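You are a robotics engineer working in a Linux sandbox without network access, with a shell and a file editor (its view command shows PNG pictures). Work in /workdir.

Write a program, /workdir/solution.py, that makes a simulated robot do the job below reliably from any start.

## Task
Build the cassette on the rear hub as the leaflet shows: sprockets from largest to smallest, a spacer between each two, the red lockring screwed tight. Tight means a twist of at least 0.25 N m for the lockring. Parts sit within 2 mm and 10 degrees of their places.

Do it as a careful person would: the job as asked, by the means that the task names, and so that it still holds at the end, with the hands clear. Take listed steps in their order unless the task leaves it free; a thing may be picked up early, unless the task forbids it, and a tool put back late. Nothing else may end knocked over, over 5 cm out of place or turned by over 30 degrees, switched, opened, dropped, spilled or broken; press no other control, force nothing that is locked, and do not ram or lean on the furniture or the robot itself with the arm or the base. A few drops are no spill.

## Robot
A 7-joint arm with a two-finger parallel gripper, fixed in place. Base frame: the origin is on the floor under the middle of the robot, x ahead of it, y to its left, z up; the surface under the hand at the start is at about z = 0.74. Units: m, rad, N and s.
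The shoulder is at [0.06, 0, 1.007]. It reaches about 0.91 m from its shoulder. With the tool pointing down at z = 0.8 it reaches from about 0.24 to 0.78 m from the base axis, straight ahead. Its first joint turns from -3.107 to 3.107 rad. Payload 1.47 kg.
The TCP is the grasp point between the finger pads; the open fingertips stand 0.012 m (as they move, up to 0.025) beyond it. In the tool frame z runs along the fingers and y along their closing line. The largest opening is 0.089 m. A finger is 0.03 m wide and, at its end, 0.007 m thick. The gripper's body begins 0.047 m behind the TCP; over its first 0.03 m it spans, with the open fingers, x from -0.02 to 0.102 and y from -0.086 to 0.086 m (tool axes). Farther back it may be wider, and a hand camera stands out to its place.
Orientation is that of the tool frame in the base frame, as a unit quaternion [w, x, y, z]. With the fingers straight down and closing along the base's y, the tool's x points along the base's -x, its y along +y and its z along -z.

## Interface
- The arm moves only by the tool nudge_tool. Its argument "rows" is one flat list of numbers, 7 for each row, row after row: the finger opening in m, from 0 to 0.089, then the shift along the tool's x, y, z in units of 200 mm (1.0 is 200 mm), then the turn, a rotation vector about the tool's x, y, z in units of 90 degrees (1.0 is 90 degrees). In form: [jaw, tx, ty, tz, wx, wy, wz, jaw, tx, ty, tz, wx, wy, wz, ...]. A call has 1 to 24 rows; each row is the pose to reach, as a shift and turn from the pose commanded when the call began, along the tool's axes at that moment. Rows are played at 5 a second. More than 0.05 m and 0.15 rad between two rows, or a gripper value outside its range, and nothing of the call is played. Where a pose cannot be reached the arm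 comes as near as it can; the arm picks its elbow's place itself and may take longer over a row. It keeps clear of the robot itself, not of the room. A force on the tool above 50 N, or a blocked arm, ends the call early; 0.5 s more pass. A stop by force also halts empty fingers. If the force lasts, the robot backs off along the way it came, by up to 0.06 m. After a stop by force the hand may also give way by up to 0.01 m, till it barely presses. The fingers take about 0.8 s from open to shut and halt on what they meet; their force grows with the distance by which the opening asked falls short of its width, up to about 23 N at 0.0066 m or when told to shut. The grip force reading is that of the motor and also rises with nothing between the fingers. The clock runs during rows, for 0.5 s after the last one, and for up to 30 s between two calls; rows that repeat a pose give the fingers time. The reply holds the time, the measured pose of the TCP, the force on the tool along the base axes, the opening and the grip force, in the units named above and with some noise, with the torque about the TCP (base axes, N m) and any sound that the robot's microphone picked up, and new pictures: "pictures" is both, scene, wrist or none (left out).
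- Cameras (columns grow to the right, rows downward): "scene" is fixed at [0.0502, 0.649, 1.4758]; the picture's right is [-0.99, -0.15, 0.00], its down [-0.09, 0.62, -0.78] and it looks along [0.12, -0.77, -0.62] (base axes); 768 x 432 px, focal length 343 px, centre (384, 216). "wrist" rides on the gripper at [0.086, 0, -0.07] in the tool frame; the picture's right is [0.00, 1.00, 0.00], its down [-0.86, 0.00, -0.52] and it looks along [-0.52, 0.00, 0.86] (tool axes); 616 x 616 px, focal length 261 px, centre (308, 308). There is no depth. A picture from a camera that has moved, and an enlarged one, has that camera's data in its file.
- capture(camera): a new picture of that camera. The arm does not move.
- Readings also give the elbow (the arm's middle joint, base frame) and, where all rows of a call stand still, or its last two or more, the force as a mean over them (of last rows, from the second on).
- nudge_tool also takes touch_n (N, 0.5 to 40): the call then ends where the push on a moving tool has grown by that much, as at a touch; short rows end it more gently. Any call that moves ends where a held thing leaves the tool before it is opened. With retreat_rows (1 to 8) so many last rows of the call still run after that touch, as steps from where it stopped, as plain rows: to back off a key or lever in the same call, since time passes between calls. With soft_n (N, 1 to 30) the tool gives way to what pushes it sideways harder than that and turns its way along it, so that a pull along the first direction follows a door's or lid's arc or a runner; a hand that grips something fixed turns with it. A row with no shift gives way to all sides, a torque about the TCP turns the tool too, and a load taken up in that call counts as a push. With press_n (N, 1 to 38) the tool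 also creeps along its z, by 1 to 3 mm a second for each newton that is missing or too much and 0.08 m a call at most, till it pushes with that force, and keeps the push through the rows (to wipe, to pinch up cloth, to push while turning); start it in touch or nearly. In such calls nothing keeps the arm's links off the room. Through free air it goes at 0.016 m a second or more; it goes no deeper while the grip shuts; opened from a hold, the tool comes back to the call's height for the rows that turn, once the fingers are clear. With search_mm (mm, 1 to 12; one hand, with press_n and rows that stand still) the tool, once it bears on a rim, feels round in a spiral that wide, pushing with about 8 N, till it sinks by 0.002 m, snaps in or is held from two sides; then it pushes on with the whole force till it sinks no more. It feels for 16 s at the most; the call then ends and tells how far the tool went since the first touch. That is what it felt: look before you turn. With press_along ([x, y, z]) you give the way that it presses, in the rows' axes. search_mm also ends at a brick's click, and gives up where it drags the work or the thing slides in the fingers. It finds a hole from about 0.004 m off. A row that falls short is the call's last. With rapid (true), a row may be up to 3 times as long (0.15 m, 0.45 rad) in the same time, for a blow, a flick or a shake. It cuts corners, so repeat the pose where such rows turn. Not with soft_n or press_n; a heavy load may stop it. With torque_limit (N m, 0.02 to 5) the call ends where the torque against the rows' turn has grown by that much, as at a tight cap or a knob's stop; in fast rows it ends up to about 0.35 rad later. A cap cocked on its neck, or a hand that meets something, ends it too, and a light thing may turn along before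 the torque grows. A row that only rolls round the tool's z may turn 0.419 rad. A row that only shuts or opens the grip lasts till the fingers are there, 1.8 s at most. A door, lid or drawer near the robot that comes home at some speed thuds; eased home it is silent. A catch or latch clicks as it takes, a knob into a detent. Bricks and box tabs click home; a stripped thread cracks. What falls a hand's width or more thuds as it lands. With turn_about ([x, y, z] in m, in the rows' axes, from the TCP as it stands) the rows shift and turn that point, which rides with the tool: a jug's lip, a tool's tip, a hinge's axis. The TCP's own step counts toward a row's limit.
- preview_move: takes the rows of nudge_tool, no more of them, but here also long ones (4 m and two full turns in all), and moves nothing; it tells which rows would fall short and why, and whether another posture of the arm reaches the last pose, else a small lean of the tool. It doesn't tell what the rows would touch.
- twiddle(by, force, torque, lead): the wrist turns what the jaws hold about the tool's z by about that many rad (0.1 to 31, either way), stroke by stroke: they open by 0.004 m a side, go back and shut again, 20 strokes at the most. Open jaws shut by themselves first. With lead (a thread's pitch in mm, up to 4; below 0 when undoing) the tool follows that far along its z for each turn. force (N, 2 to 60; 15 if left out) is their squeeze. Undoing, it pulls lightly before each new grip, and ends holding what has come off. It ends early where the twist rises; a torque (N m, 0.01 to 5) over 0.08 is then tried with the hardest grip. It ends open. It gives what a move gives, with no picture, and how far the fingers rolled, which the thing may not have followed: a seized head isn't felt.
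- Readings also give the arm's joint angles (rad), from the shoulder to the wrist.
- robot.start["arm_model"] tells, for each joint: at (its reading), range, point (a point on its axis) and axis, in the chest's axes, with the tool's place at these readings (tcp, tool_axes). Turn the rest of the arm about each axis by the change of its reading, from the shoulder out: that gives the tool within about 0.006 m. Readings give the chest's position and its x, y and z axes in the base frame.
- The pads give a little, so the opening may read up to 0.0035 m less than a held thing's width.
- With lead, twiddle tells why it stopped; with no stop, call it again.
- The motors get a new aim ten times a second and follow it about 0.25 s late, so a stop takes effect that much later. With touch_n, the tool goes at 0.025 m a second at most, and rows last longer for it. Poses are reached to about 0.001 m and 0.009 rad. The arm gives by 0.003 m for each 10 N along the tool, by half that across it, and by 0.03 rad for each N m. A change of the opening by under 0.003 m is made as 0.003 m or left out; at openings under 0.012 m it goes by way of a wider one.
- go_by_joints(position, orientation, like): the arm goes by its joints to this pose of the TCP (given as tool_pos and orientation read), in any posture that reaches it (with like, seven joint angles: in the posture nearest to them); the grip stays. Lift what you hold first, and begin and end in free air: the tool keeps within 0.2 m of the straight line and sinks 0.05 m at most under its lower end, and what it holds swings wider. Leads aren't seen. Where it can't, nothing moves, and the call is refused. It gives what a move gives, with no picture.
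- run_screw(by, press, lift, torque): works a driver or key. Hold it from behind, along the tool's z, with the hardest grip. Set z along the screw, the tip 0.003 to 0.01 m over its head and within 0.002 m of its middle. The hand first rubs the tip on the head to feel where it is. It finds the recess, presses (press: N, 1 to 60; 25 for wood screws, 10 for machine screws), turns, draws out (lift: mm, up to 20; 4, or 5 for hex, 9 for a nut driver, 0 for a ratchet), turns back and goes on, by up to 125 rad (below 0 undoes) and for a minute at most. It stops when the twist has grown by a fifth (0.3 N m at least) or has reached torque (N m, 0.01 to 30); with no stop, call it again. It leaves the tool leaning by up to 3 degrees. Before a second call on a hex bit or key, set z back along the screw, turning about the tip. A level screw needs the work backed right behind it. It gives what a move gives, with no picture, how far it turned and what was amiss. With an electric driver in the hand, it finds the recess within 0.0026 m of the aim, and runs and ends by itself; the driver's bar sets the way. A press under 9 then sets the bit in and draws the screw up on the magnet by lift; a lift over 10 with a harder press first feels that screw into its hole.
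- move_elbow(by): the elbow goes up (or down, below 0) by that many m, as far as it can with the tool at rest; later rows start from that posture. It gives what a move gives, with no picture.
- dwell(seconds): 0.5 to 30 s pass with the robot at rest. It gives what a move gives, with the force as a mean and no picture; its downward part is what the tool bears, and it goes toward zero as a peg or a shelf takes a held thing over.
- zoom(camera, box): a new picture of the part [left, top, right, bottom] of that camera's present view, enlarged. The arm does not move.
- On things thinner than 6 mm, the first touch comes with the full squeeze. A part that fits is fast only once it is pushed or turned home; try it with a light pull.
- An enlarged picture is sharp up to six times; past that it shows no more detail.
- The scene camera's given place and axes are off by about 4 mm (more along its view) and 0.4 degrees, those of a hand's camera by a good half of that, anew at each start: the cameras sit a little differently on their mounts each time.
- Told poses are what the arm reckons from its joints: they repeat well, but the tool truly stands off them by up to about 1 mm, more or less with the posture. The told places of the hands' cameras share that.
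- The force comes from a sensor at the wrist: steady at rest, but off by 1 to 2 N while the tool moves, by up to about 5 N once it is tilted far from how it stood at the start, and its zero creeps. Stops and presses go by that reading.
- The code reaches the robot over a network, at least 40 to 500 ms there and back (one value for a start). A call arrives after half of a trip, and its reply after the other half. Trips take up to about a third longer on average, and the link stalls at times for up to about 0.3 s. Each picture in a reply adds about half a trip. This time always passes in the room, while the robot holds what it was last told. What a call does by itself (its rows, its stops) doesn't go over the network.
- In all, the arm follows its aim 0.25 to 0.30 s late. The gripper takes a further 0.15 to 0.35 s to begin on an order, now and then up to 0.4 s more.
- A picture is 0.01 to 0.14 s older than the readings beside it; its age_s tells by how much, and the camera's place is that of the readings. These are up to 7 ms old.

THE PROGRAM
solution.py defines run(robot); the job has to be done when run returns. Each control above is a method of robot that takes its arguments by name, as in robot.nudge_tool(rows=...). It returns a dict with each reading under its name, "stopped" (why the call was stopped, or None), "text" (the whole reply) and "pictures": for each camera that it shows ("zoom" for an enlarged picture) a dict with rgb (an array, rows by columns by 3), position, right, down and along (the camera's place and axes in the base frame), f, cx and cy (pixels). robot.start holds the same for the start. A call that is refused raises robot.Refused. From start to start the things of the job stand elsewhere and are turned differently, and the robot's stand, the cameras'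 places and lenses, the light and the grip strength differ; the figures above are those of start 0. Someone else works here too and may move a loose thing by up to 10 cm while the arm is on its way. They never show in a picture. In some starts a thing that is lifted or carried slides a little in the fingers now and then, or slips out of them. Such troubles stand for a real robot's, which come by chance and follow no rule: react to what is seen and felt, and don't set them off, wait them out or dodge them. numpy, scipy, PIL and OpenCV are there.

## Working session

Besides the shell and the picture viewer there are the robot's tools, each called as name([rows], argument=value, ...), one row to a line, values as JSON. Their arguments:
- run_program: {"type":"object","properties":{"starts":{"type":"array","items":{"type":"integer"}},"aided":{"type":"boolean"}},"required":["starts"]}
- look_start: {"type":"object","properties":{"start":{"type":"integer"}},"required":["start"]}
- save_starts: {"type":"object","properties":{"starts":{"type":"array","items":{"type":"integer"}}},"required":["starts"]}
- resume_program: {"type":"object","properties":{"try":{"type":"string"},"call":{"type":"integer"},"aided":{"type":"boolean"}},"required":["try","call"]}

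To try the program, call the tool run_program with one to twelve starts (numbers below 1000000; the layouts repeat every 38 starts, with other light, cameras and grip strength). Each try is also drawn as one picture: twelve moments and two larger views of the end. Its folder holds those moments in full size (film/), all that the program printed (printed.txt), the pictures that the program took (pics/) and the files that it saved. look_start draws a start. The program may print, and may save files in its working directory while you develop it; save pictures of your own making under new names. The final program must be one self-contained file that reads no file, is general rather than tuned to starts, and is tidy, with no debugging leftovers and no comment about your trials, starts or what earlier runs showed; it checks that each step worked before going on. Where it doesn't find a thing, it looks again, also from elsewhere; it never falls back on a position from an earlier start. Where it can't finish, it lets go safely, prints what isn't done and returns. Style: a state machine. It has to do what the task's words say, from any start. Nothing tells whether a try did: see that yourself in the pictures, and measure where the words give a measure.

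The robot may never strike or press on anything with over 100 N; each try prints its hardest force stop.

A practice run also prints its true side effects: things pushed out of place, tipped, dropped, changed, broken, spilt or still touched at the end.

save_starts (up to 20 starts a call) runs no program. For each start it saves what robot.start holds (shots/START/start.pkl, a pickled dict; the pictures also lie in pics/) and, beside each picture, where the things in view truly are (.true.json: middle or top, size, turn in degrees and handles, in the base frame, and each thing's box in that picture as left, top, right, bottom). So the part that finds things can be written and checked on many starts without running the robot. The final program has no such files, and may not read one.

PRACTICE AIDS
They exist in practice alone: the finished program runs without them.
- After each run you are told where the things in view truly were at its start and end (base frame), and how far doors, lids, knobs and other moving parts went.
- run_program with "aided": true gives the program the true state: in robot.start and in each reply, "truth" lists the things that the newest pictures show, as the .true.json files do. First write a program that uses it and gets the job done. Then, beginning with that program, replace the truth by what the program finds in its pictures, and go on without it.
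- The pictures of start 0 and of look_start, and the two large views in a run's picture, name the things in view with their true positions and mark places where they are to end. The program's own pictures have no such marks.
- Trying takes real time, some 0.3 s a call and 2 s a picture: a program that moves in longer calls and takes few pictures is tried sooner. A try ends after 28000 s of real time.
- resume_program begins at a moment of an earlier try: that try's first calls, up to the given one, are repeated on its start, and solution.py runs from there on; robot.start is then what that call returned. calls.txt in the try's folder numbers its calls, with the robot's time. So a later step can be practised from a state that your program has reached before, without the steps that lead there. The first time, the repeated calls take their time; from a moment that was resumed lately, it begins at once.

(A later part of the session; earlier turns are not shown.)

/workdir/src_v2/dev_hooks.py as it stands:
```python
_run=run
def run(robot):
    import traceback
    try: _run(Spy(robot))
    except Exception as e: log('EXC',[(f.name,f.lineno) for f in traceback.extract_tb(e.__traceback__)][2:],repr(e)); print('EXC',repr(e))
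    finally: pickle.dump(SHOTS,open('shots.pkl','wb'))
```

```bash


def bore_radius(part):
    return {SPACER: 0.0177, LOCKRING: 0.0165}.get(part, 0.0169)


def thickness(part):
    return {SPACER: SPACER_THICK, LOCKRING: LOCKRING_THICK}.get(part, SPROCKET_THICK)


def name_of(part):
    return f"{part}-tooth sprocket" if part in TEETH else part


def fingertip(''').replace("from scipy.optimize import least_squares, minimize","from scipy.optimize import least_squares")
s=s.replace('''class Slipped(Trouble):
    """The part has left the fingers."""''','''class OutOfReach(Trouble):
    """The arm has no good posture for a pose."""''')
open('src/a_head.py','w').write(s)
s=open('src/b_view.py').read()
s=s.replace("def find_trays(view, middle, half, size=RACK_SIZE):","def find_trays(view, middle, half):").replace("- size[0] / 2","- TRAY_SIZE[0] / 2").replace("- size[1] / 2","- TRAY_SIZE[1] / 2")
open('src/b_view.py','w').write(s)

s=open('src/c2_parts.py').read()
a=s.index('def find_rings(')
s=s[:a]+'''def find_rings(view, part, middle, half, step):
    """The middles of the spacers, or lockrings, that lie on the board's rails, the clearest first."""
    level = RAIL_Z + (LOCKRING_THICK / 2 if part == LOCKRING else SPACER_THICK)
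    plan = Plan(view, at_height(middle, level), half, step)
    colour = plan.red if part == LOCKRING else plan.grey
    radius, inner = np.hypot(*plan.offsets(0.027)), bore_radius(part)
    band = ramp(radius, inner - step, inner + step) * ramp(-radius, -RING_OUTER - step, step - RING_OUTER)
    beside = (abs(radius - (inner + RING_OUTER) / 2) < 0.007) * (1 - band)
    score = mean_under(colour, band) - mean_under(colour, beside)
    rings = []
    for value, column, row in peaks(score, 0.03 / step, 8):
        if value > 0.4:
            near = np.linalg.norm(plan.points - plan.point(column, row), axis=-1) < 0.005
            weight = np.maximum(score - 0.85 * value, 0) * near
            middle = (plan.points * weight[..., None]).sum((0, 1)) / weight.sum()
            rings.append(at_height(middle, RAIL_Z + thickness(part) / 2))
    return rings


'''
open('src/c2_parts.py','w').write(s)

s=open('src/d_arm.py').read()
a=s.index('def hand_clearance('); b=s.index('class Arm:')
s=s[:a]+'''def hand_points(opening):
    """Points that fill the fingers' roots, their links, the camera and the hand's body, in tool axes."""
    boxes = ((-0.015, 0.015, opening / 2 + 0.012, -0.02, 0.0), (-0.02, 0.02, opening / 2 + 0.038, -0.07, -0.025),
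             (0.04, 0.105, 0.045, -0.1, -0.05), (-0.042, 0.042, 0.052, -0.17, -0.08))
    return np.concatenate([np.mgrid[left:right:5j, -half:half:11j, back:front:6j].reshape(3, -1).T
                           for left, right, half, back, front in boxes])


def clearance(points, middle, axis, radius, half_length):
    """The least distance between these points and a cylinder."""
    along = (points - middle) @ axis
    across = np.linalg.norm(points - middle - along[:, None] * axis, axis=1)
    return np.hypot((across - radius).clip(0), (abs(along) - half_length).clip(0)).min()


'''+s[b:]
s=s.replace('raise Slipped("the part slipped out of the fingers")','raise Trouble("it slipped out of the fingers")')
s=s.replace('''if not max(0.4 * width, width - 0.004) < self.width < width + 0.002:
            raise Trouble("the fingers did not close on the part")''','''if not max(0.4 * width, width - 0.006) < self.width < min(1.7 * width, width + 0.003):
            raise Trouble("the fingers did not close on it")''')
s=s.replace('raise Trouble("a place is out of reach")','raise OutOfReach("a place is out of reach")')
open('src/d_arm.py','w').write(s)
E
cat > src/e_job.py <<'E'
# ---------------------------------------------------------------- the job

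PINCH_RADIUS = 0.0195       # the fingertips reach this near to a standing sprocket's middle
FINGER_BULK = 0.0123        # thickness of the finger that lies under a level sprocket
FINGER_IN_BORE = 0.008      # how far from a bore's middle a finger inside it bears
CLEAR_Z = TABLE_Z + 0.135   # fingertips at this height clear the rack's sprockets
CARRY_Z = 1.03              # height of the TCP at which a hanging sprocket clears the hub
NARROW_JAW = 0.024
CLEARLY = 0.23              # share of a part's outline that has to show
TIGHT = 0.25
SETBACKS = 8                # failed steps that one part may cost


class Cassette:
    """The state machine. Each state is a method that returns the next one, or raises Trouble."""

    def __init__(self, robot):
        self.robot, self.arm = robot, Arm(robot)
        self.done = 0           # parts that are in place
        self.top = SEAT         # their height over the flange
        self.bias = 0.0         # by how much the fingertips feel it too high
        self.setbacks = 0
        self.hub = None
        self.rack_seen = False
        self.on_hub = False     # whether the present part may be lying on the hub

    @property
    def part(self):
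        return STACK[self.done]

    def next_part(self):
        if self.done == len(STACK):
            return None
        if self.hub is None:
            return self.survey
        if self.on_hub:
            return self.press_home
        log("== part", self.part)  #dev
        if self.part not in TEETH:
            return self.find_ring
        return self.find_sprocket if self.rack_seen else self.view_rack

    # ------------------------------------------------------------ looking over the bench

    def begin(self):
        ahead = np.array([0.45, 0.0, TABLE_Z])
        trays = find_trays(View(self.robot.start["pictures"]["scene"]), ahead, 0.9)
        self.bench = np.mean([middle for middle, _ in trays] or [ahead], 0)
        return self.survey

    def survey(self):
        """Finds the rack, the board with its rings and the hub's foot, each time from another place."""
        arm, out = self.arm, self.arm.outward(self.bench)
        back, left = ((0.08, 0.0), (0.14, 0.15), (0.14, -0.1), (0.02, 0.06))[self.setbacks % 4]
        arm.set_jaw(NARROW_JAW)
        arm.eye_to(at_height(self.bench - back * out + left * np.cross(UP, out), 1.22), out, 27 * DEG)
        view = arm.look()
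        trays = []
        for middle, yaw in find_trays(view, self.bench, 0.55):
            close = arm.zoom(middle, 0.32)
            trays.append((middle, yaw, {part: find_rings(close, part, middle, 0.14, 0.001)
                                        for part in (SPACER, LOCKRING)}))
        trays.sort(key=lambda tray: sum(map(len, tray[2].values())))
        self.feet = find_red_feet(view, self.bench, 0.4)
        self.bench = np.mean([tray[0] for tray in trays] + self.feet[:1] or [self.bench], 0)
        if len(trays) < 2 or not self.feet or not any(trays[1][2].values()):
            raise Trouble("the hub, the rack and the board are not all in sight")
        (self.rack, self.rack_yaw, _), (self.board, self.rails, self.rings) = trays
        log("survey", self.board, self.rack, len(self.rings[SPACER]), len(self.rings[LOCKRING]))  #dev
        return self.measure_hub

    def measure_hub(self):
        """Finds the hub's axis and splines, and the error of the camera's mount, from the spoke holes."""
        arm = self.arm
        guess = at_height(self.feet.pop(0), FLANGE_Z)
        out = arm.outward(guess)
        left = np.cross(UP, out)
        arm.eye_to(at_height(guess, EYE_Z + 0.03), out, 12 * DEG)
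        view = arm.zoom(guess, 0.13)
        holes = find_holes(view, guess, 0.035)
        if holes is None and self.feet:
            return self.measure_hub
        if holes is None:
            raise Trouble("the hub is not in sight")
        guess, sightings = holes[0], [(view, holes[1])]
        for shift, side, lean in ((-0.07 * out - 0.03 * left, -left, 0), (-0.06 * left, out - left, 15),
                                  (-0.07 * out, out, 20), (0.06 * left, out + left, 15),
                                  (-0.07 * out + 0.03 * left, left, 0)):
            arm.eye_to(at_height(guess + shift, EYE_Z), side, lean * DEG)
            view = arm.zoom(guess + UP * 0.01, 0.085)
            holes = find_holes(view, guess, 0.008)
            if holes:
                sightings.append((view, holes[1]))
        hub, hole, mount, error = solve_hub(sightings, guess)
        if len(sightings) < 4 or error > 0.0003:
            raise Trouble("the hub is not seen clearly")
        self.hub, arm.mount = hub, mount
        self.spline = max((hole, hole + SPLINE_PITCH / 2), key=lambda phase: sum(
            spline_evidence(view, hub, phase) for view, _ in sightings))
        self.approach = bearing(out) + 50 * DEG
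        self.hub_tool = axes(-UP, heading(self.approach - np.pi / 2))
        log("hub", self.hub, self.spline / DEG, arm.mount, error, len(sightings))  #dev
        return self.next_part

    # ------------------------------------------------------------ finding a part

    def slot(self, part):
        """The middle of a sprocket that stands in its slot."""
        right, back = SLOTS[part]
        place = self.rack + right * heading(self.rack_yaw) + back * heading(self.rack_yaw + np.pi / 2)
        return at_height(place, SLOT_Z + rim_radius(part))

    def view_rack(self):
        arm, out = self.arm, self.arm.outward(self.rack)
        arm.jaw = NARROW_JAW
        arm.eye_to(at_height(self.rack, EYE_Z + 0.08), out, 21 * DEG)
        for middle, yaw in find_trays(arm.look(), self.rack, 0.28):
            if np.linalg.norm(middle - self.rack) < 0.14:
                self.rack, self.rack_yaw = middle, yaw
        self.rack_yaw += 0.0 if heading(self.rack_yaw + np.pi / 2) @ out > 0 else np.pi
        self.rack_seen = True
        log("rack", self.rack, self.rack_yaw)  #dev
        return self.find_sprocket

    def find_sprocket(self):
        arm, slot, yaw = self.arm, self.slot(self.part), self.rack_yaw
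        arm.eye_to(at_height(slot - 0.15 * heading(yaw + np.pi / 2), EYE_Z), -heading(yaw))
        view = arm.zoom(slot, 2 * rim_radius(self.part) + 0.04)
        finder = Finder([view], self.part, slot, (SLOT_Z - 0.0006, SLOT_Z + 0.0006))
        middle, frame, clearness = finder.standing(slot, yaw)
        log("sprocket", middle, middle - slot, np.arcsin(frame[2, 2]) / DEG, clearness)  #dev
        if clearness < CLEARLY + 0.05:
            self.rack_seen = False
            return self.search
        self.found = middle, frame
        return self.pick_standing

    def find_ring(self):
        arm, rings = self.arm, self.rings[self.part]
        if not rings:
            return self.search
        guess = rings.pop(int(np.argmin(np.linalg.norm(rings - self.hub, axis=1))))
        arm.eye_to(at_height(guess, EYE_Z), self.along_rails())
        seen = find_rings(arm.zoom(guess, 0.1), self.part, guess, 0.04, 0.00025)
        log("ring", seen, guess)  #dev
        if not seen:
            return self.search
        self.found = seen[0], np.eye(3)
        return self.pick_lying

    def along_rails(self):
        """The direction of the board's rails, to the right as the robot sees them."""
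        way = heading(self.rails)
        return way if np.cross(UP, way) @ self.arm.outward(self.board) > 0 else -way

    def look_over(self, place, size):
        """Enlarged views of a place: from the near side, and from the left and the right above it."""
        arm, out, views = self.arm, self.arm.outward(place), []
        left = np.cross(UP, out)
        back = min(0.24, (place - arm.linkage.shoulder) @ out - 0.3)
        for shift, z, side, lean in ((-back * out, EYE_Z, out, 30),
                                     (0.1 * left - 0.03 * out, EYE_Z + 0.04, out + left, 6),
                                     (-0.1 * left - 0.03 * out, EYE_Z + 0.04, out - left, 6)):
            with suppress(OutOfReach):
                arm.eye_to(at_height(place + shift, z), side, lean * DEG)
                views.append(arm.zoom(place, size))
        return views

    def search(self):
        """Looks for a part that is not where it was: round the trays and the hub, then nearer by."""
        self.arm.set_jaw(NARROW_JAW)
        places = [self.rack, self.hub, self.board] if self.part in TEETH else [self.board, self.hub, self.rack]
        places = [at_height(place, TRAY_TOP) for place in places]
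        for place in places + [place - 0.2 * self.arm.outward(place) for place in places]:
            views = self.look_over(place, 0.42)
            levels = [(TABLE_Z - 0.001, TRAY_TOP + 0.002)]
            if self.part not in TEETH and np.linalg.norm((place - self.hub)[:2]) < 0.01:
                levels.append((self.hub[2] + SEAT, self.hub[2] + self.top + 0.001))
            for floors in levels if views else []:
                middle, _, clearness = Finder(views, self.part, place, floors).anywhere(self.off_axle)
                log("!glimpse", self.part, middle, clearness); keep_all(views, "wide", self, place, floors)  #dev
                if clearness > CLEARLY / 2 and self.look_closely(middle, floors):
                    standing = self.part in TEETH and abs(self.found[1][2, 2]) < np.cos(38 * DEG)
                    return self.pick_standing if standing else self.pick_lying
        self.on_hub = True
        raise Trouble("it is not in sight")

    def off_axle(self, middles):
        return np.linalg.norm((middles - self.hub)[:, :2], axis=1) > 0.025

    def look_closely(self, place, floors):
        """Fits the part to close views of a place. Tells whether it is there."""
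        views = self.look_over(place, 2 * rim_radius(self.part) + 0.06)
        if len(views) < 2:
            return False
        middle, frame, clearness = Finder(views, self.part, place, floors).anywhere(self.off_axle)
        log("!close", self.part, middle, np.arccos(abs(frame[2, 2])) / DEG, clearness); keep_all(views, "close", self, place, floors)  #dev
        self.found = middle, frame
        return clearness > CLEARLY

    # ------------------------------------------------------------ taking a part

    def room(self, poses, opening):
        """How far the hand stays from the table, the hub and the other sprockets at these poses."""
        hand = hand_points(opening)
        points = np.concatenate([position + hand @ tool.T for position, tool in poses])
        stack = (rim_radius(TEETH[0]), self.top / 2) if self.done else (0.03, SEAT)
        obstacles = [(self.hub - UP * 0.05, UP, 0.032, 0.05), (self.hub + UP * self.top / 2, UP, *stack),
                     (self.hub, UP, SPLINE_RADIUS, AXLE_TOP), (at_height(self.hub, TABLE_Z), UP, 2.0, 0.004)]
        obstacles += [(self.slot(part), heading(self.rack_yaw + np.pi / 2), rim_radius(part), 0.002)
                      for part in STACK[self.done + 1:] if part in TEETH]
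        return min(clearance(points, *obstacle) for obstacle in obstacles)

    def choose_grip(self, grips, opening):
        """From (cost, poses, notes), the cheapest in reach with room for the hand, or else the roomiest.
        Each setback passes over one such grip."""
        tight, skip = [], self.setbacks // 2
        for _, poses, notes in sorted(grips, key=lambda grip: grip[0]):
            above = [(poses[0][0] + UP * lift, poses[0][1]) for lift in (0.025, 0.05, 0.075)]
            room = self.room(poses + above, opening)
            if room > 0 and all(self.arm.reaches(*pose) for pose in poses):
                tight.append((min(room, 0.006), poses, notes))
                skip -= room > 0.006
                if skip < 0:
                    log("grip", poses[-1][1][:, 2], bearing(poses[-1][1][:, 0]) / DEG, room)  #dev
                    return poses, notes
        if not tight:
            raise Trouble("the hand cannot get at it")
        log("!tight grip", max(grip[0] for grip in tight))  #dev
        return max(tight, key=lambda grip: grip[0])[1:]

    def descend(self, position, tool, opening):
        """Brings the open fingers from above to this pose."""
        arm = self.arm
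        arm.jaw = opening
        arm.hover(position, tool)
        near = at_height(position, max(position[2] + 0.01, CLEAR_Z + 0.025))
        if self.setbacks == 0:
            arm.go(near, arm.leaned(near, tool))
        if not arm.move(position, tool, 0.005, touch_n=3.0):
            raise Trouble("the hand met something")

    def hold(self, width, point, frame):
        """Shuts the fingers, and notes where this point and frame of the part are in the hand."""
        arm = self.arm
        arm.grasp(width)
        self.taken = arm.aim, arm.aim_axes
        self.grip = arm.aim_axes.T @ (point - arm.aim), arm.aim_axes.T @ frame

    def face_grips(self):
        """Ways to pinch a standing sprocket. Where it leans, the fingers set it upright on their way in."""
        (middle, frame), radius = self.found, rim_radius(self.part)
        facing = -np.sign(frame[:, 2] @ self.arm.outward(middle))
        for side, slant, share in product((1, -1), np.arange(-30, 31, 3) * DEG, (0.4, 1.0)):
            turned = frame * [1, side * facing, side * facing]
            face = turned[:, 2]
            up = unit(UP - face * face[2])
            right, foot, lean = np.cross(up, face), middle - up * radius, np.arcsin(face[2])
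            righting = right * (lean if abs(lean) > 8 * DEG else 0.0)
            tool = turn(face * slant) @ axes(-up, -right)
            steps = [(radius + 0.009, 0.0, share), (radius - 0.008, 0.0, share), (radius - 0.008, 0.5, 0.7),
                     (radius - 0.008, 1.0, 1.0), (PINCH_RADIUS, 1.0, 1.0)]
            poses = []
            for depth, raised, lined in steps if righting.any() else steps[::4]:
                hand = turn(righting * max(lined, share)) @ tool
                tips = foot + turn(righting * raised) @ (up * radius - tool[:, 2] * depth)
                poses.append((tips - hand[:, 2] * fingertip(SPROCKET_THICK), hand))
            upright = foot + turn(righting) @ up * radius, turn(righting) @ turned
            yield abs(slant) + 0.3 * (1 - side) + 0.2 * share, poses, upright

    def pick_standing(self):
        arm = self.arm
        poses, (middle, frame) = self.choose_grip(self.face_grips(), NARROW_JAW)
        self.descend(*poses[0], NARROW_JAW)
        for position, tool in poses[1:]:
            if not arm.move(position, tool, 0.003, touch_n=3.0):
                log("!met", np.linalg.norm(arm.aim - poses[-1][0]))  #dev
                break
        bite = rim_radius(self.part) - PINCH_RADIUS - np.linalg.norm(arm.aim - poses[-1][0])
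        if bite < 0.006:
            raise Trouble("the fingers met something")
        self.hold(SPROCKET_THICK, middle, frame)
        arm.go(arm.aim + unit(UP - frame[:, 2] * frame[2, 2]) * 0.025, step=0.005)
        arm.rise(CARRY_Z)
        return self.carry_edgewise

    def spanned(self):
        """Whether the jaws span the present part. A wider one is taken with one finger in its bore."""
        return rim_radius(self.part) < 0.04

    def rim_grips(self, width):
        """Ways to take a lying part by its edges. On the board the fingertips go down beside the rails."""
        (middle, frame), part = self.found, self.part
        frame = frame * [1, np.sign(frame[2, 2]), np.sign(frame[2, 2])]
        underside, tilted = middle - frame[:, 2] * thickness(part) / 2, frame[2, 2] < np.cos(7 * DEG)
        leans = np.arange(-24, 25, 6) if part not in TEETH or tilted else np.arange(-4, 5, 2)
        for swing, lean, side in product(np.r_[-8, 8, -180:180:15] * DEG, leans * DEG, (1, -1)):
            flat = axes(-frame[:, 2], turn(UP * swing) @ self.along_rails())
            tool = flat @ turn([0, lean, 0])
            outward = np.zeros(3) if self.spanned() else side * flat[:, 1]
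            shift = 0.025 * np.sin(lean)
            depth = (0.0016 if part == LOCKRING else 0.004) - (0.015 - abs(shift)) * abs(np.sin(lean))
            tips = underside + outward * (FINGER_IN_BORE + width / 2) + flat[:, 2] * depth + tool[:, 0] * shift
            pinch = tips - tool[:, 2] * fingertip(width)
            slope = abs(flat[2, 1]) if self.spanned() else -outward[2]
            cost = abs(lean) + 3 * slope + 0.01 * abs(swing) + 0.22 * (abs(np.sin(swing)) > 0.2)
            if self.spanned() <= (side > 0):
                yield cost, [(pinch - flat[:, 2] * 0.025, tool), (pinch, tool)], (underside - outward * 0.0083, frame)

    def pick_lying(self):
        arm, radius = self.arm, rim_radius(self.part)
        width = 2 * radius if self.spanned() else radius - FINGER_IN_BORE
        opening = min(width + (0.01 if self.spanned() else 0.009), 0.089)
        (ready, (pinch, tool)), (point, frame) = self.choose_grip(self.rim_grips(width), opening)
        self.descend(*ready, opening)
        swing = fingertip(width) - fingertip(opening)
        if arm.feel(pinch, 3.0, 0.002):
            log("!floor", (pinch - arm.aim) @ tool[:, 2] + swing)  #dev
            if np.linalg.norm(pinch - arm.aim) > 0.005 + thickness(self.part):
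                raise Trouble("the fingers met something")
            arm.move(arm.aim - tool[:, 2] * max(swing - 0.001, 0.0))
        self.hold(width, point, frame)
        log("held", arm.width, width)  #dev
        arm.go(ready[0], step=0.005)
        arm.rise(TRAVEL_Z)
        return self.carry_flat

    # ------------------------------------------------------------ putting it on the hub

    def over_hub(self, height, frame=None):
        """The pose of the tool that holds the part on the hub's axis, this high over the flange."""
        tool = (self.frame if frame is None else frame) @ self.grip[1].T
        return self.hub + UP * height - tool @ self.grip[0], tool

    def line_up(self, liking):
        """Of the part's nine ways onto the splines, takes the one in reach whose tool is liked best."""
        def worth(frame):
            position, tool = self.over_hub(AXLE_LEVEL, frame)
            return self.arm.reaches(position, tool), liking(tool)

        self.frame = max((turn(UP * (self.spline + SPLINE_PITCH * (k + 0.5))) for k in range(9)), key=worth)
        self.on_hub = True

    def held_point(self):
        return self.arm.position + self.arm.axes @ self.grip[0] - self.hub

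    def shift_grip(self, shift):
        """Notes that the held part lies off by this much from where it was thought to be."""
        self.grip = self.grip[0] + self.arm.aim_axes.T @ shift, self.grip[1]

    def lower_to(self, height, push):
        """Lowers the held part along the hub until it touches, and tells how high it is then."""
        self.arm.feel(self.over_hub(height)[0], push)
        log("lowered", self.held_point()[2], height)  #dev
        return self.held_point()[2]

    def centre_on_axle(self, level, angles):
        """Touches the axle with the held part's bore in three directions and corrects the grip.
        Tells whether the touches gave a clear answer."""
        arm, play = self.arm, bore_radius(self.part) - AXLE_RADIUS
        arm.go(*self.over_hub(level), step=0.005)
        for _ in range(3):
            touches = []
            for angle in angles:
                felt = arm.feel(arm.aim + 0.026 * heading(angle), 1.5, 0.0012)
                touches.append(self.held_point()[:2])
                arm.go(*self.over_hub(level), step=0.005)
                if not felt:
                    log("!axle not felt")  #dev
                    return False
            fit = least_squares(lambda v: np.r_[np.linalg.norm(touches - v[:2], axis=1) - v[2],
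                                                0.5 * (v[2] - play)], [0.0, 0.0, play], x_scale=0.001)
            log("felt", np.round(-arm.aim_axes.T @ np.r_[fit.x[:2], 0.0] * 1000, 1), fit.x[2], abs(fit.fun).max())  #dev
            if abs(fit.fun).max() < 0.001:
                self.shift_grip(-np.r_[fit.x[:2], 0.0])
                arm.go(*self.over_hub(level), step=0.005)
                if np.linalg.norm(fit.x[:2]) < 0.005 and abs(fit.fun).max() < 0.0006:
                    return True
        return False

    def carry_edgewise(self):
        """Turns a pinched sprocket level and lowers its bore round the axle."""
        arm = self.arm
        self.line_up(lambda tool: tool[:, 2] @ heading(self.approach))
        arm.travel(*self.over_hub(CARRY_Z - self.hub[2]))
        for slide in ([0, 0, 0], [0, 0, 0.013], [0.012, 0, -0.006], [-0.024, 0, 0]):
            self.shift_grip(arm.aim_axes @ slide)
            arm.go(*self.over_hub(AXLE_TOP + 0.008))
            if self.lower_to(AXLE_LEVEL, 2.0) < AXLE_LEVEL + 0.0015:
                return self.fit_edgewise
            log("on the axle")  #dev
            arm.go(*self.over_hub(AXLE_TOP + 0.008))
        raise Trouble("its bore does not find the axle")

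    def fit_edgewise(self):
        """Lowers a pinched sprocket as far as the finger under it allows, and lets it slide on."""
        arm = self.arm
        release = max(0.026, self.top - SPACER_THICK + FINGER_BULK + SPROCKET_THICK)
        angles = bearing(-arm.aim_axes[:, 2]) + np.array([-80, 0, 80]) * DEG
        for _ in range(3):
            if not self.centre_on_axle(AXLE_LEVEL, angles):
                raise Trouble("the axle is not felt in its bore")
            if self.lower_to(release, 4.0) < max(THREAD_TOP - 0.001, release + 0.001):
                break
        arm.jaw, arm.holding = 0.010, None
        arm.move(arm.aim + UP * 0.003, rest=True)
        arm.go(arm.aim - arm.aim_axes[:, 2] * 0.05, step=0.008)
        arm.go(at_height(arm.aim, 1.0))
        return self.press_home

    def carry_flat(self):
        """Brings a part that is held by its edges over the hub and lowers it round the axle."""
        arm, out = self.arm, self.arm.outward(self.hub)
        self.line_up(lambda tool: tool[:, 0] @ heading(self.approach) + 3 * tool[:, 2] @ out)
        arm.hover(*self.over_hub(AXLE_LEVEL))
        arm.go(*self.over_hub(AXLE_TOP + 0.012))
        if self.lower_to(AXLE_LEVEL - 0.0015, 2.0) > AXLE_TOP - 0.001:
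            raise Trouble("its bore does not find the axle")
        return self.fit_flat

    def fit_flat(self):
        arm, level = self.arm, max(AXLE_LEVEL - 0.0015, self.held_point()[2] - 0.0005)
        for _ in range(2):
            centred = self.spanned() and self.centre_on_axle(level, self.approach + np.array([0, 120, 240]) * DEG)
            if self.lower_to(self.top, 2.5) < THREAD_TOP - 0.0015 or not centred:
                break
        arm.set_jaw(min(arm.width + (0.012 if self.spanned() else 0.005), 0.089))
        arm.rise(self.hub[2] + AXLE_TOP + 0.032)
        return self.press_home

    # ------------------------------------------------------------ working it home

    def feel_top(self, swing=0.0, firm=False):
        """Sets both fingertips on the stack, beside the splines, and tells its height.
        A firm touch also twists a sprocket, so that it drops into the splines."""
        arm, tool = self.arm, turn(UP * swing) @ self.hub_tool
        arm.jaw = 0.046 if self.part in TEETH else 0.038
        tips = self.hub + UP * (fingertip(arm.jaw) + self.bias)
        if np.linalg.norm((arm.aim - self.hub)[:2]) > 0.01 or arm.aim_axes[:, 0] @ tool[:, 0] < -0.5:
            arm.rise(TRAVEL_Z)
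            arm.hover(self.hub, tool)
        arm.go(tips + UP * (AXLE_TOP + 0.007), tool)
        arm.feel(tips + UP * (self.top - 0.005), 4.5 if firm else 3.0, 0.0012)
        if firm and self.part in TEETH:
            arm.press(7.0, 1.25 * SPLINE_PITCH)
        top = arm.position[2] - tips[2]
        arm.rise(tips[2] + AXLE_TOP + 0.007)
        return top

    def push_inwards(self):
        """Pushes a part that lies askew on the hub's top towards the middle, from four sides."""
        arm, radius = self.arm, rim_radius(self.part)
        below = self.top + self.bias - (SPACER_THICK if self.part in TEETH else 0.0)
        middle = self.hub + UP * max(below + 0.0012, THREAD_TOP - 0.35 * radius)
        arm.jaw = 0.0
        arm.rise(TRAVEL_Z - 0.02)
        for swing, side in product((0, np.pi / 2), (1, -1)):
            x, y, _ = (turn(UP * swing) @ self.hub_tool).T
            beside, tool = arm.hand_down(middle + side * y * (radius + 0.023), x, 0.0, UP * fingertip(0.0))
            above = at_height(beside, TRAVEL_Z - 0.02)
            arm.go(above, arm.leaned(above, tool))
            if arm.move(beside, tool, 0.004, touch_n=2.0):
                felt = arm.feel(beside - side * y * 0.018, 3.0, 0.0015)  #dev
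                log("pushed", felt, (arm.position - middle) @ y * side - radius)  #dev
                arm.go(beside)
            arm.rise(TRAVEL_Z - 0.02)

    def press_home(self):
        """Presses the part down, and works it in until the stack has the height that it should."""
        home = self.top + thickness(self.part)
        low, high = home - 0.002, home + (0.001 if self.done else 0.0016)
        if self.part == LOCKRING:
            high = THREAD_TOP + LOCKRING_THICK - 0.001
        top = home
        for swing in np.array([0, 90, 45, 0, 70, 20, 90]) * DEG:
            earlier, top = top, self.feel_top(swing, firm=top > high)
            log("pressed", top - home, top)  #dev
            if low < top < high:
                self.bias += 0.0 if self.done else top - home
                return self.screw_lockring if self.part == LOCKRING else self.part_done
            snap(self.arm, self.hub + UP * 0.03, "not home")  #dev
            if max(earlier, top) < low:
                self.on_hub = False
                self.arm.rise(TRAVEL_Z)
                return self.search
            if top > THREAD_TOP + thickness(self.part) - 0.001:
                self.push_inwards()
        raise Trouble("it does not go home")

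    def part_done(self):
        self.arm.rise(TRAVEL_Z)
        self.top += thickness(self.part)
        self.done, self.setbacks, self.on_hub = self.done + 1, 0, False
        return self.next_part

    # ------------------------------------------------------------ the lockring

    def take_lockring(self):
        """Sets the open fingers round the lockring, just over the smallest sprocket."""
        arm = self.arm
        arm.jaw = 2 * RING_OUTER + 0.016
        arm.rise(TRAVEL_Z)
        arm.hover(self.hub, self.hub_tool)
        place = self.hub + UP * (self.top + self.bias + 0.0045 + fingertip(2 * RING_OUTER))
        arm.go(place + UP * 0.02)
        if arm.feel(place, 4.0, 0.004):
            raise Trouble("the fingers met something")

    def screw_lockring(self):
        arm = self.arm
        for _ in range(3):
            self.take_lockring()
            arm.read(self.robot.twiddle(by=14, force=20, torque=0.35, lead=1.0))
            log("twiddle", arm.reply["stopped"], arm.reply["fingers rolled"], arm.position - self.hub)  #dev
            arm.resync(0, 0)
            if arm.reply["stopped"]:
                break
        return self.prove_lockring

    def prove_lockring(self):
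        """Turns the lockring on until the fingers ride over its flats; reads the twist and the height."""
        arm = self.arm
        self.take_lockring()
        zero, twists = arm.rest()[1][2], []
        arm.grasp(2 * RING_OUTER)
        for _ in range(20):
            arm.move(arm.aim, arm.aim_axes @ turn(UP * 0.035), rest=True)
            twists.append(arm.torque[2] - zero)
        log("twists", np.round(twists, 2), arm.reply["grip_force"])  #dev
        arm.set_jaw(2 * RING_OUTER + 0.01)
        arm.rise(self.hub[2] + AXLE_TOP + 0.032)
        if sorted(twists)[-2] < TIGHT + 0.03:
            raise Trouble("it is not tight")
        top = self.feel_top()
        log("lockring top", top - self.top)  #dev
        if top > self.top + LOCKRING_THICK + 0.0018:
            return self.loosen_lockring
        return self.part_done

    def loosen_lockring(self):
        """Undoes a lockring that has gone tight before it is down."""
        self.take_lockring()
        self.arm.read(self.robot.twiddle(by=-8, force=20, torque=0.8, lead=-1.0))
        self.arm.resync(0, 0)
        raise Trouble("it went on askew")

    # ------------------------------------------------------------ when a step fails

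    def after(self, trouble):
        """The state that follows a failed step."""
        print(f"{name_of(self.part)}: {trouble}")
        self.setbacks += 1
        if self.setbacks > SETBACKS + 3:
            return None
        return self.put_back if self.arm.holding and self.part != LOCKRING or self.carrying() else self.back_off

    def carrying(self):
        return False

    def put_back(self):
        """Sets the held part down where it was taken."""
        arm, (pinch, tool) = self.arm, self.taken
        arm.rise(CARRY_Z)
        above = at_height(pinch, CARRY_Z)
        arm.travel(above, arm.leaned(above, tool))
        self.on_hub = False
        if arm.move(pinch + UP * 0.03, tool, 0.005, touch_n=3.0):
            arm.feel(pinch, 3.0, 0.003)
        return self.back_off

    def back_off(self):
        """Lets go and takes the hand clear."""
        arm = self.arm
        arm.set_jaw(min(arm.width + 0.01, 0.089))
        if arm.aim[2] < TRAVEL_Z - 0.02:
            arm.go(arm.aim - arm.aim_axes[:, 2] * 0.05, step=0.01)
        arm.rise(TRAVEL_Z + 0.025)
        self.rack_seen = False
        return self.next_part if self.setbacks <= SETBACKS else None

    def report(self):
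        missing = ", ".join(map(name_of, STACK[self.done:]))
        print(f"Not done: {missing}." if missing else "The cassette is built and its lockring is tight.")


E
python3 - <<'E'
s=open('src/e_job.py').read()
s=s.replace('''        return self.put_back if self.arm.holding and self.part != LOCKRING or self.carrying() else self.back_off

    def carrying(self):
        return False
''','''        return self.put_back if self.arm.holding else self.back_off
''')
s=s.replace('''        arm.grasp(2 * RING_OUTER)
        for _ in range(20):''','''        arm.set_jaw(0.0)
        for _ in range(20):''')
s=s.replace('''                felt = arm.feel(beside - side * y * 0.018, 3.0, 0.0015)  #dev
                log("pushed", felt, (arm''','''                arm.feel(beside - side * y * 0.018, 3.0, 0.0015)
                log("pushed", (arm''')
open('src/e_job.py','w').write(s)
s=open('src/a_head.py').read()
s=s.replace('import cv2\n','from contextlib import suppress\nfrom itertools import product\n\nimport cv2\n',1)
open('src/a_head.py','w').write(s)
s=open('src/dev.py').read()
s=s.replace("def snap(","def keep_all(views,tag,job,place,floors): SHOTS.append(dict(tag=tag+'set',call=CALLS[0],n=len(views),part=job.part,place=place,floors=floors,hub=job.hub,mount=job.arm.mount))\ndef snap(")
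open('src/dev.py','w').write(s)
s=open('build.py').read()
s=s.replace("elif mode=='dev'","elif mode=='inj': parts=parts+['src/dev.py','src/dev_inject.py','src/dev_hooks.py']\nelif mode=='dev'")
open('build.py','w').write(s)
E
cat > src/dev_inject.py <<'E'

# injected drops
RNG=np.random.default_rng(); PLAN={}; RATE=(0.6,0.45); LAST=12
def _drop(arm):
    arm.set_jaw(min(arm.width+.012,.089)); arm.set_jaw(0.0); log('!DROP',PLAN['u'],arm.position); PLAN['u']=None
    raise Trouble('it slipped out of the fingers (test)')
_hold=Cassette.hold
def hold(self,*a):
    _hold(self,*a); first=PLAN.get('done')!=self.done; PLAN['done']=self.done
    PLAN['u']=RNG.uniform(.05,2.15) if first and RNG.random()<RATE[self.part not in TEETH] else None
Cassette.hold=hold
_rise=Arm.rise
def rise(self,z):
    u=PLAN.get('u')
    if self.holding and u is not None and u<=1: _rise(self,self.aim[2]+u*(z-self.aim[2])); _drop(self)
    _rise(self,z)
Arm.rise=rise
_travel=Arm.travel
def travel(self,p,t,halves=True):
    u=PLAN.get('u')
    if self.holding and u is not None and halves:
        j=self.linkage.posture(p,t)
        if u<2 and j is not None: p,t=self.linkage.forward(self.joints+(u-1)*(j-self.joints))[:2]
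        _travel(self,p,t,False); _drop(self)
    _travel(self,p,t,halves)
Arm.travel=travel
E
python3 build.py inj
cat > t7.py <<'E'
exec(open('lib.py').read()); import t_col
LOGS=[]
def log(*a): LOGS.append(a)
NAMES={'twenty-e':28,'twenty-f':24,'twenty-o':21,'eighteen':18,'sixteen ':16,'fourteen':14}
for i in range(38):
    class R: start=pickle.load(open(f'shots/{i}/start.pkl','rb'))
    J=Cassette(R); T=t_col.truth(i); sc=View(R.start['pictures']['scene'])
    S={NAMES[t['name'][:8]]:t for t in T if 'tooth' in t['name']}; G=[t for t in T if t['name'] in('sprocket spacer','lockring')]
    J.rack_yaw=np.mean([t['yaw'] for t in S.values()])*DEG; J.rack=np.zeros(3); p=next(iter(S)); J.rack=np.array(S[p]['centre'])-J.slot(p)
    J.board=np.mean([t['centre'] for t in G],0); J.rails=G[0]['yaw']*DEG
    feet=find_red_feet(sc,np.array([.45,0,0]),.9); mid=(J.rack+J.board)/2; f=min(feet,key=lambda f:np.linalg.norm((f-mid)[:2]))
    J.hub=np.array([round((f[0]-.01)/.05)*.05+.01,round(f[1]/.05)*.05,.852]); out=J.arm.outward(J.hub); J.spline=.17; J.approach=bearing(out)+50*DEG
    sp=sorted([np.array(t['centre']) for t in G if 'spacer' in t['name']],key=lambda c:np.linalg.norm(c-J.hub)); o=[]; t0=time.time()
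    for J.done,p in enumerate(STACK):
        J.top=SEAT+sum(map(thickness,STACK[:J.done])); LOGS.clear()
        try:
            if p in TEETH:
                J.found=J.slot(p),Rotation.from_euler('ZXZ',[J.rack_yaw,93*DEG,10*DEG]).as_matrix(); poses,(pt,fr)=J.choose_grip(J.face_grips(),NARROW_JAW); ref=-heading(J.rack_yaw)
            else:
                c=[np.array(t['centre']) for t in G if t['name']=='lockring'] if p==LOCKRING else sp[J.done//2:]
                if not c: continue
                J.found=c[0],np.eye(3); poses,(pt,fr)=J.choose_grip(J.rim_grips(.042),.052); ref=J.along_rails()
            P,tool=poses[-1]; J.grip=tool.T@(pt-P),tool.T@fr
            J.line_up((lambda t:t[:,2]@heading(J.approach)) if p in TEETH else (lambda t:t[:,0]@heading(J.approach)+3*t[:,2]@out))
            lean=np.arccos(-tool[2,2])/DEG; sw=wrap(bearing(tool[:,0])-bearing(ref))/DEG; ok=J.arm.reaches(*J.over_hub(.049))
            if lean>4 or abs(sw)>3 or LOGS[0][0]!='grip' or not ok: o.append('%s:l%.0f,s%.0f%s%s'%(str(p)[:2],lean,sw,'' if LOGS[0][0]=='grip' else ' TIGHT%.3f'%LOGS[0][1],'' if ok else ' NOHUB'))
        except Trouble as e: o.append(f'{p} FAIL')
    if o: print(i,' '.join(o),'%.0fs'%(time.time()-t0))
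E
python3 t7.py
```

```text
inj 1379 lines
3 lo:l6,s0 1s
4 sp:l0,s-75 1s
7 24:l9,s0 1s
12 sp:l12,s0 sp:l0,s-8 1s
13 lo:l12,s0 1s
14 sp:l12,s-120 TIGHT0.005 24:l7,s0 sp:l12,s-180 21:l4,s0 sp:l6,s-180 lockring FAIL 2s
15 lo:l12,s0 1s
16 28:l12,s-1 1s
18 lo:l6,s0 1s
22 lo:l6,s0 1s
25 24:l18,s1 21:l7,s0 1s
26 lo:l6,s8 1s
29 sp:l6,s0 lo:l12,s0 1s
30 sp:l0,s-75 1s
```

```bash
cd /workdir && ls && wc -l src/* && cat build.py
```

```text
build.py
dev2.py
dev_base.py
exp.py
geo.py
good_035.py
hubfit0.py
hubfit1.py
kin.py
kin_body.py
lib.py
loose.py
mont.py
pics
rep.py
runs
shots
solution.py
src
src_v1
src_v2
start0
t10.py
t2.py
t3.py
t4.py
t5.py
t6.py
t7.py
t8.py
t9.py
t_col.py
v
  118 src/a_head.py
  110 src/b_view.py
   73 src/c1_hub.py
  195 src/c2_parts.py
  232 src/d_arm.py
   27 src/dev.py
    6 src/dev_hooks.py
   26 src/dev_inject.py
  582 src/e_job.py
   10 src/z_run.py
 1379 total
import sys,glob
# build.py exp  -> src pieces + dev + exp.py ; build.py final -> only src pieces
mode=sys.argv[1] if len(sys.argv)>1 else 'exp'
parts=sorted(p for p in glob.glob('src/*.py') if 'dev' not in p)
if mode=='exp': parts=[p for p in parts if not p.startswith('src/z')]+['src/dev.py',sys.argv[2] if len(sys.argv)>2 else 'exp.py','src/dev_hooks.py']
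elif mode=='inj': parts=parts+['src/dev.py','src/dev_inject.py','src/dev_hooks.py']
elif mode=='dev': parts=parts+['src/dev.py','src/dev_hooks.py']
txt=''.join(open(p).read() for p in parts)
if mode=='final': txt=''.join(l for l in txt.splitlines(True) if not l.rstrip().endswith('#dev'))
open('solution.py','w').write(txt.rstrip()+'\n')
compile(txt,'solution.py','exec'); print(mode,len(txt.splitlines()),'lines')
```

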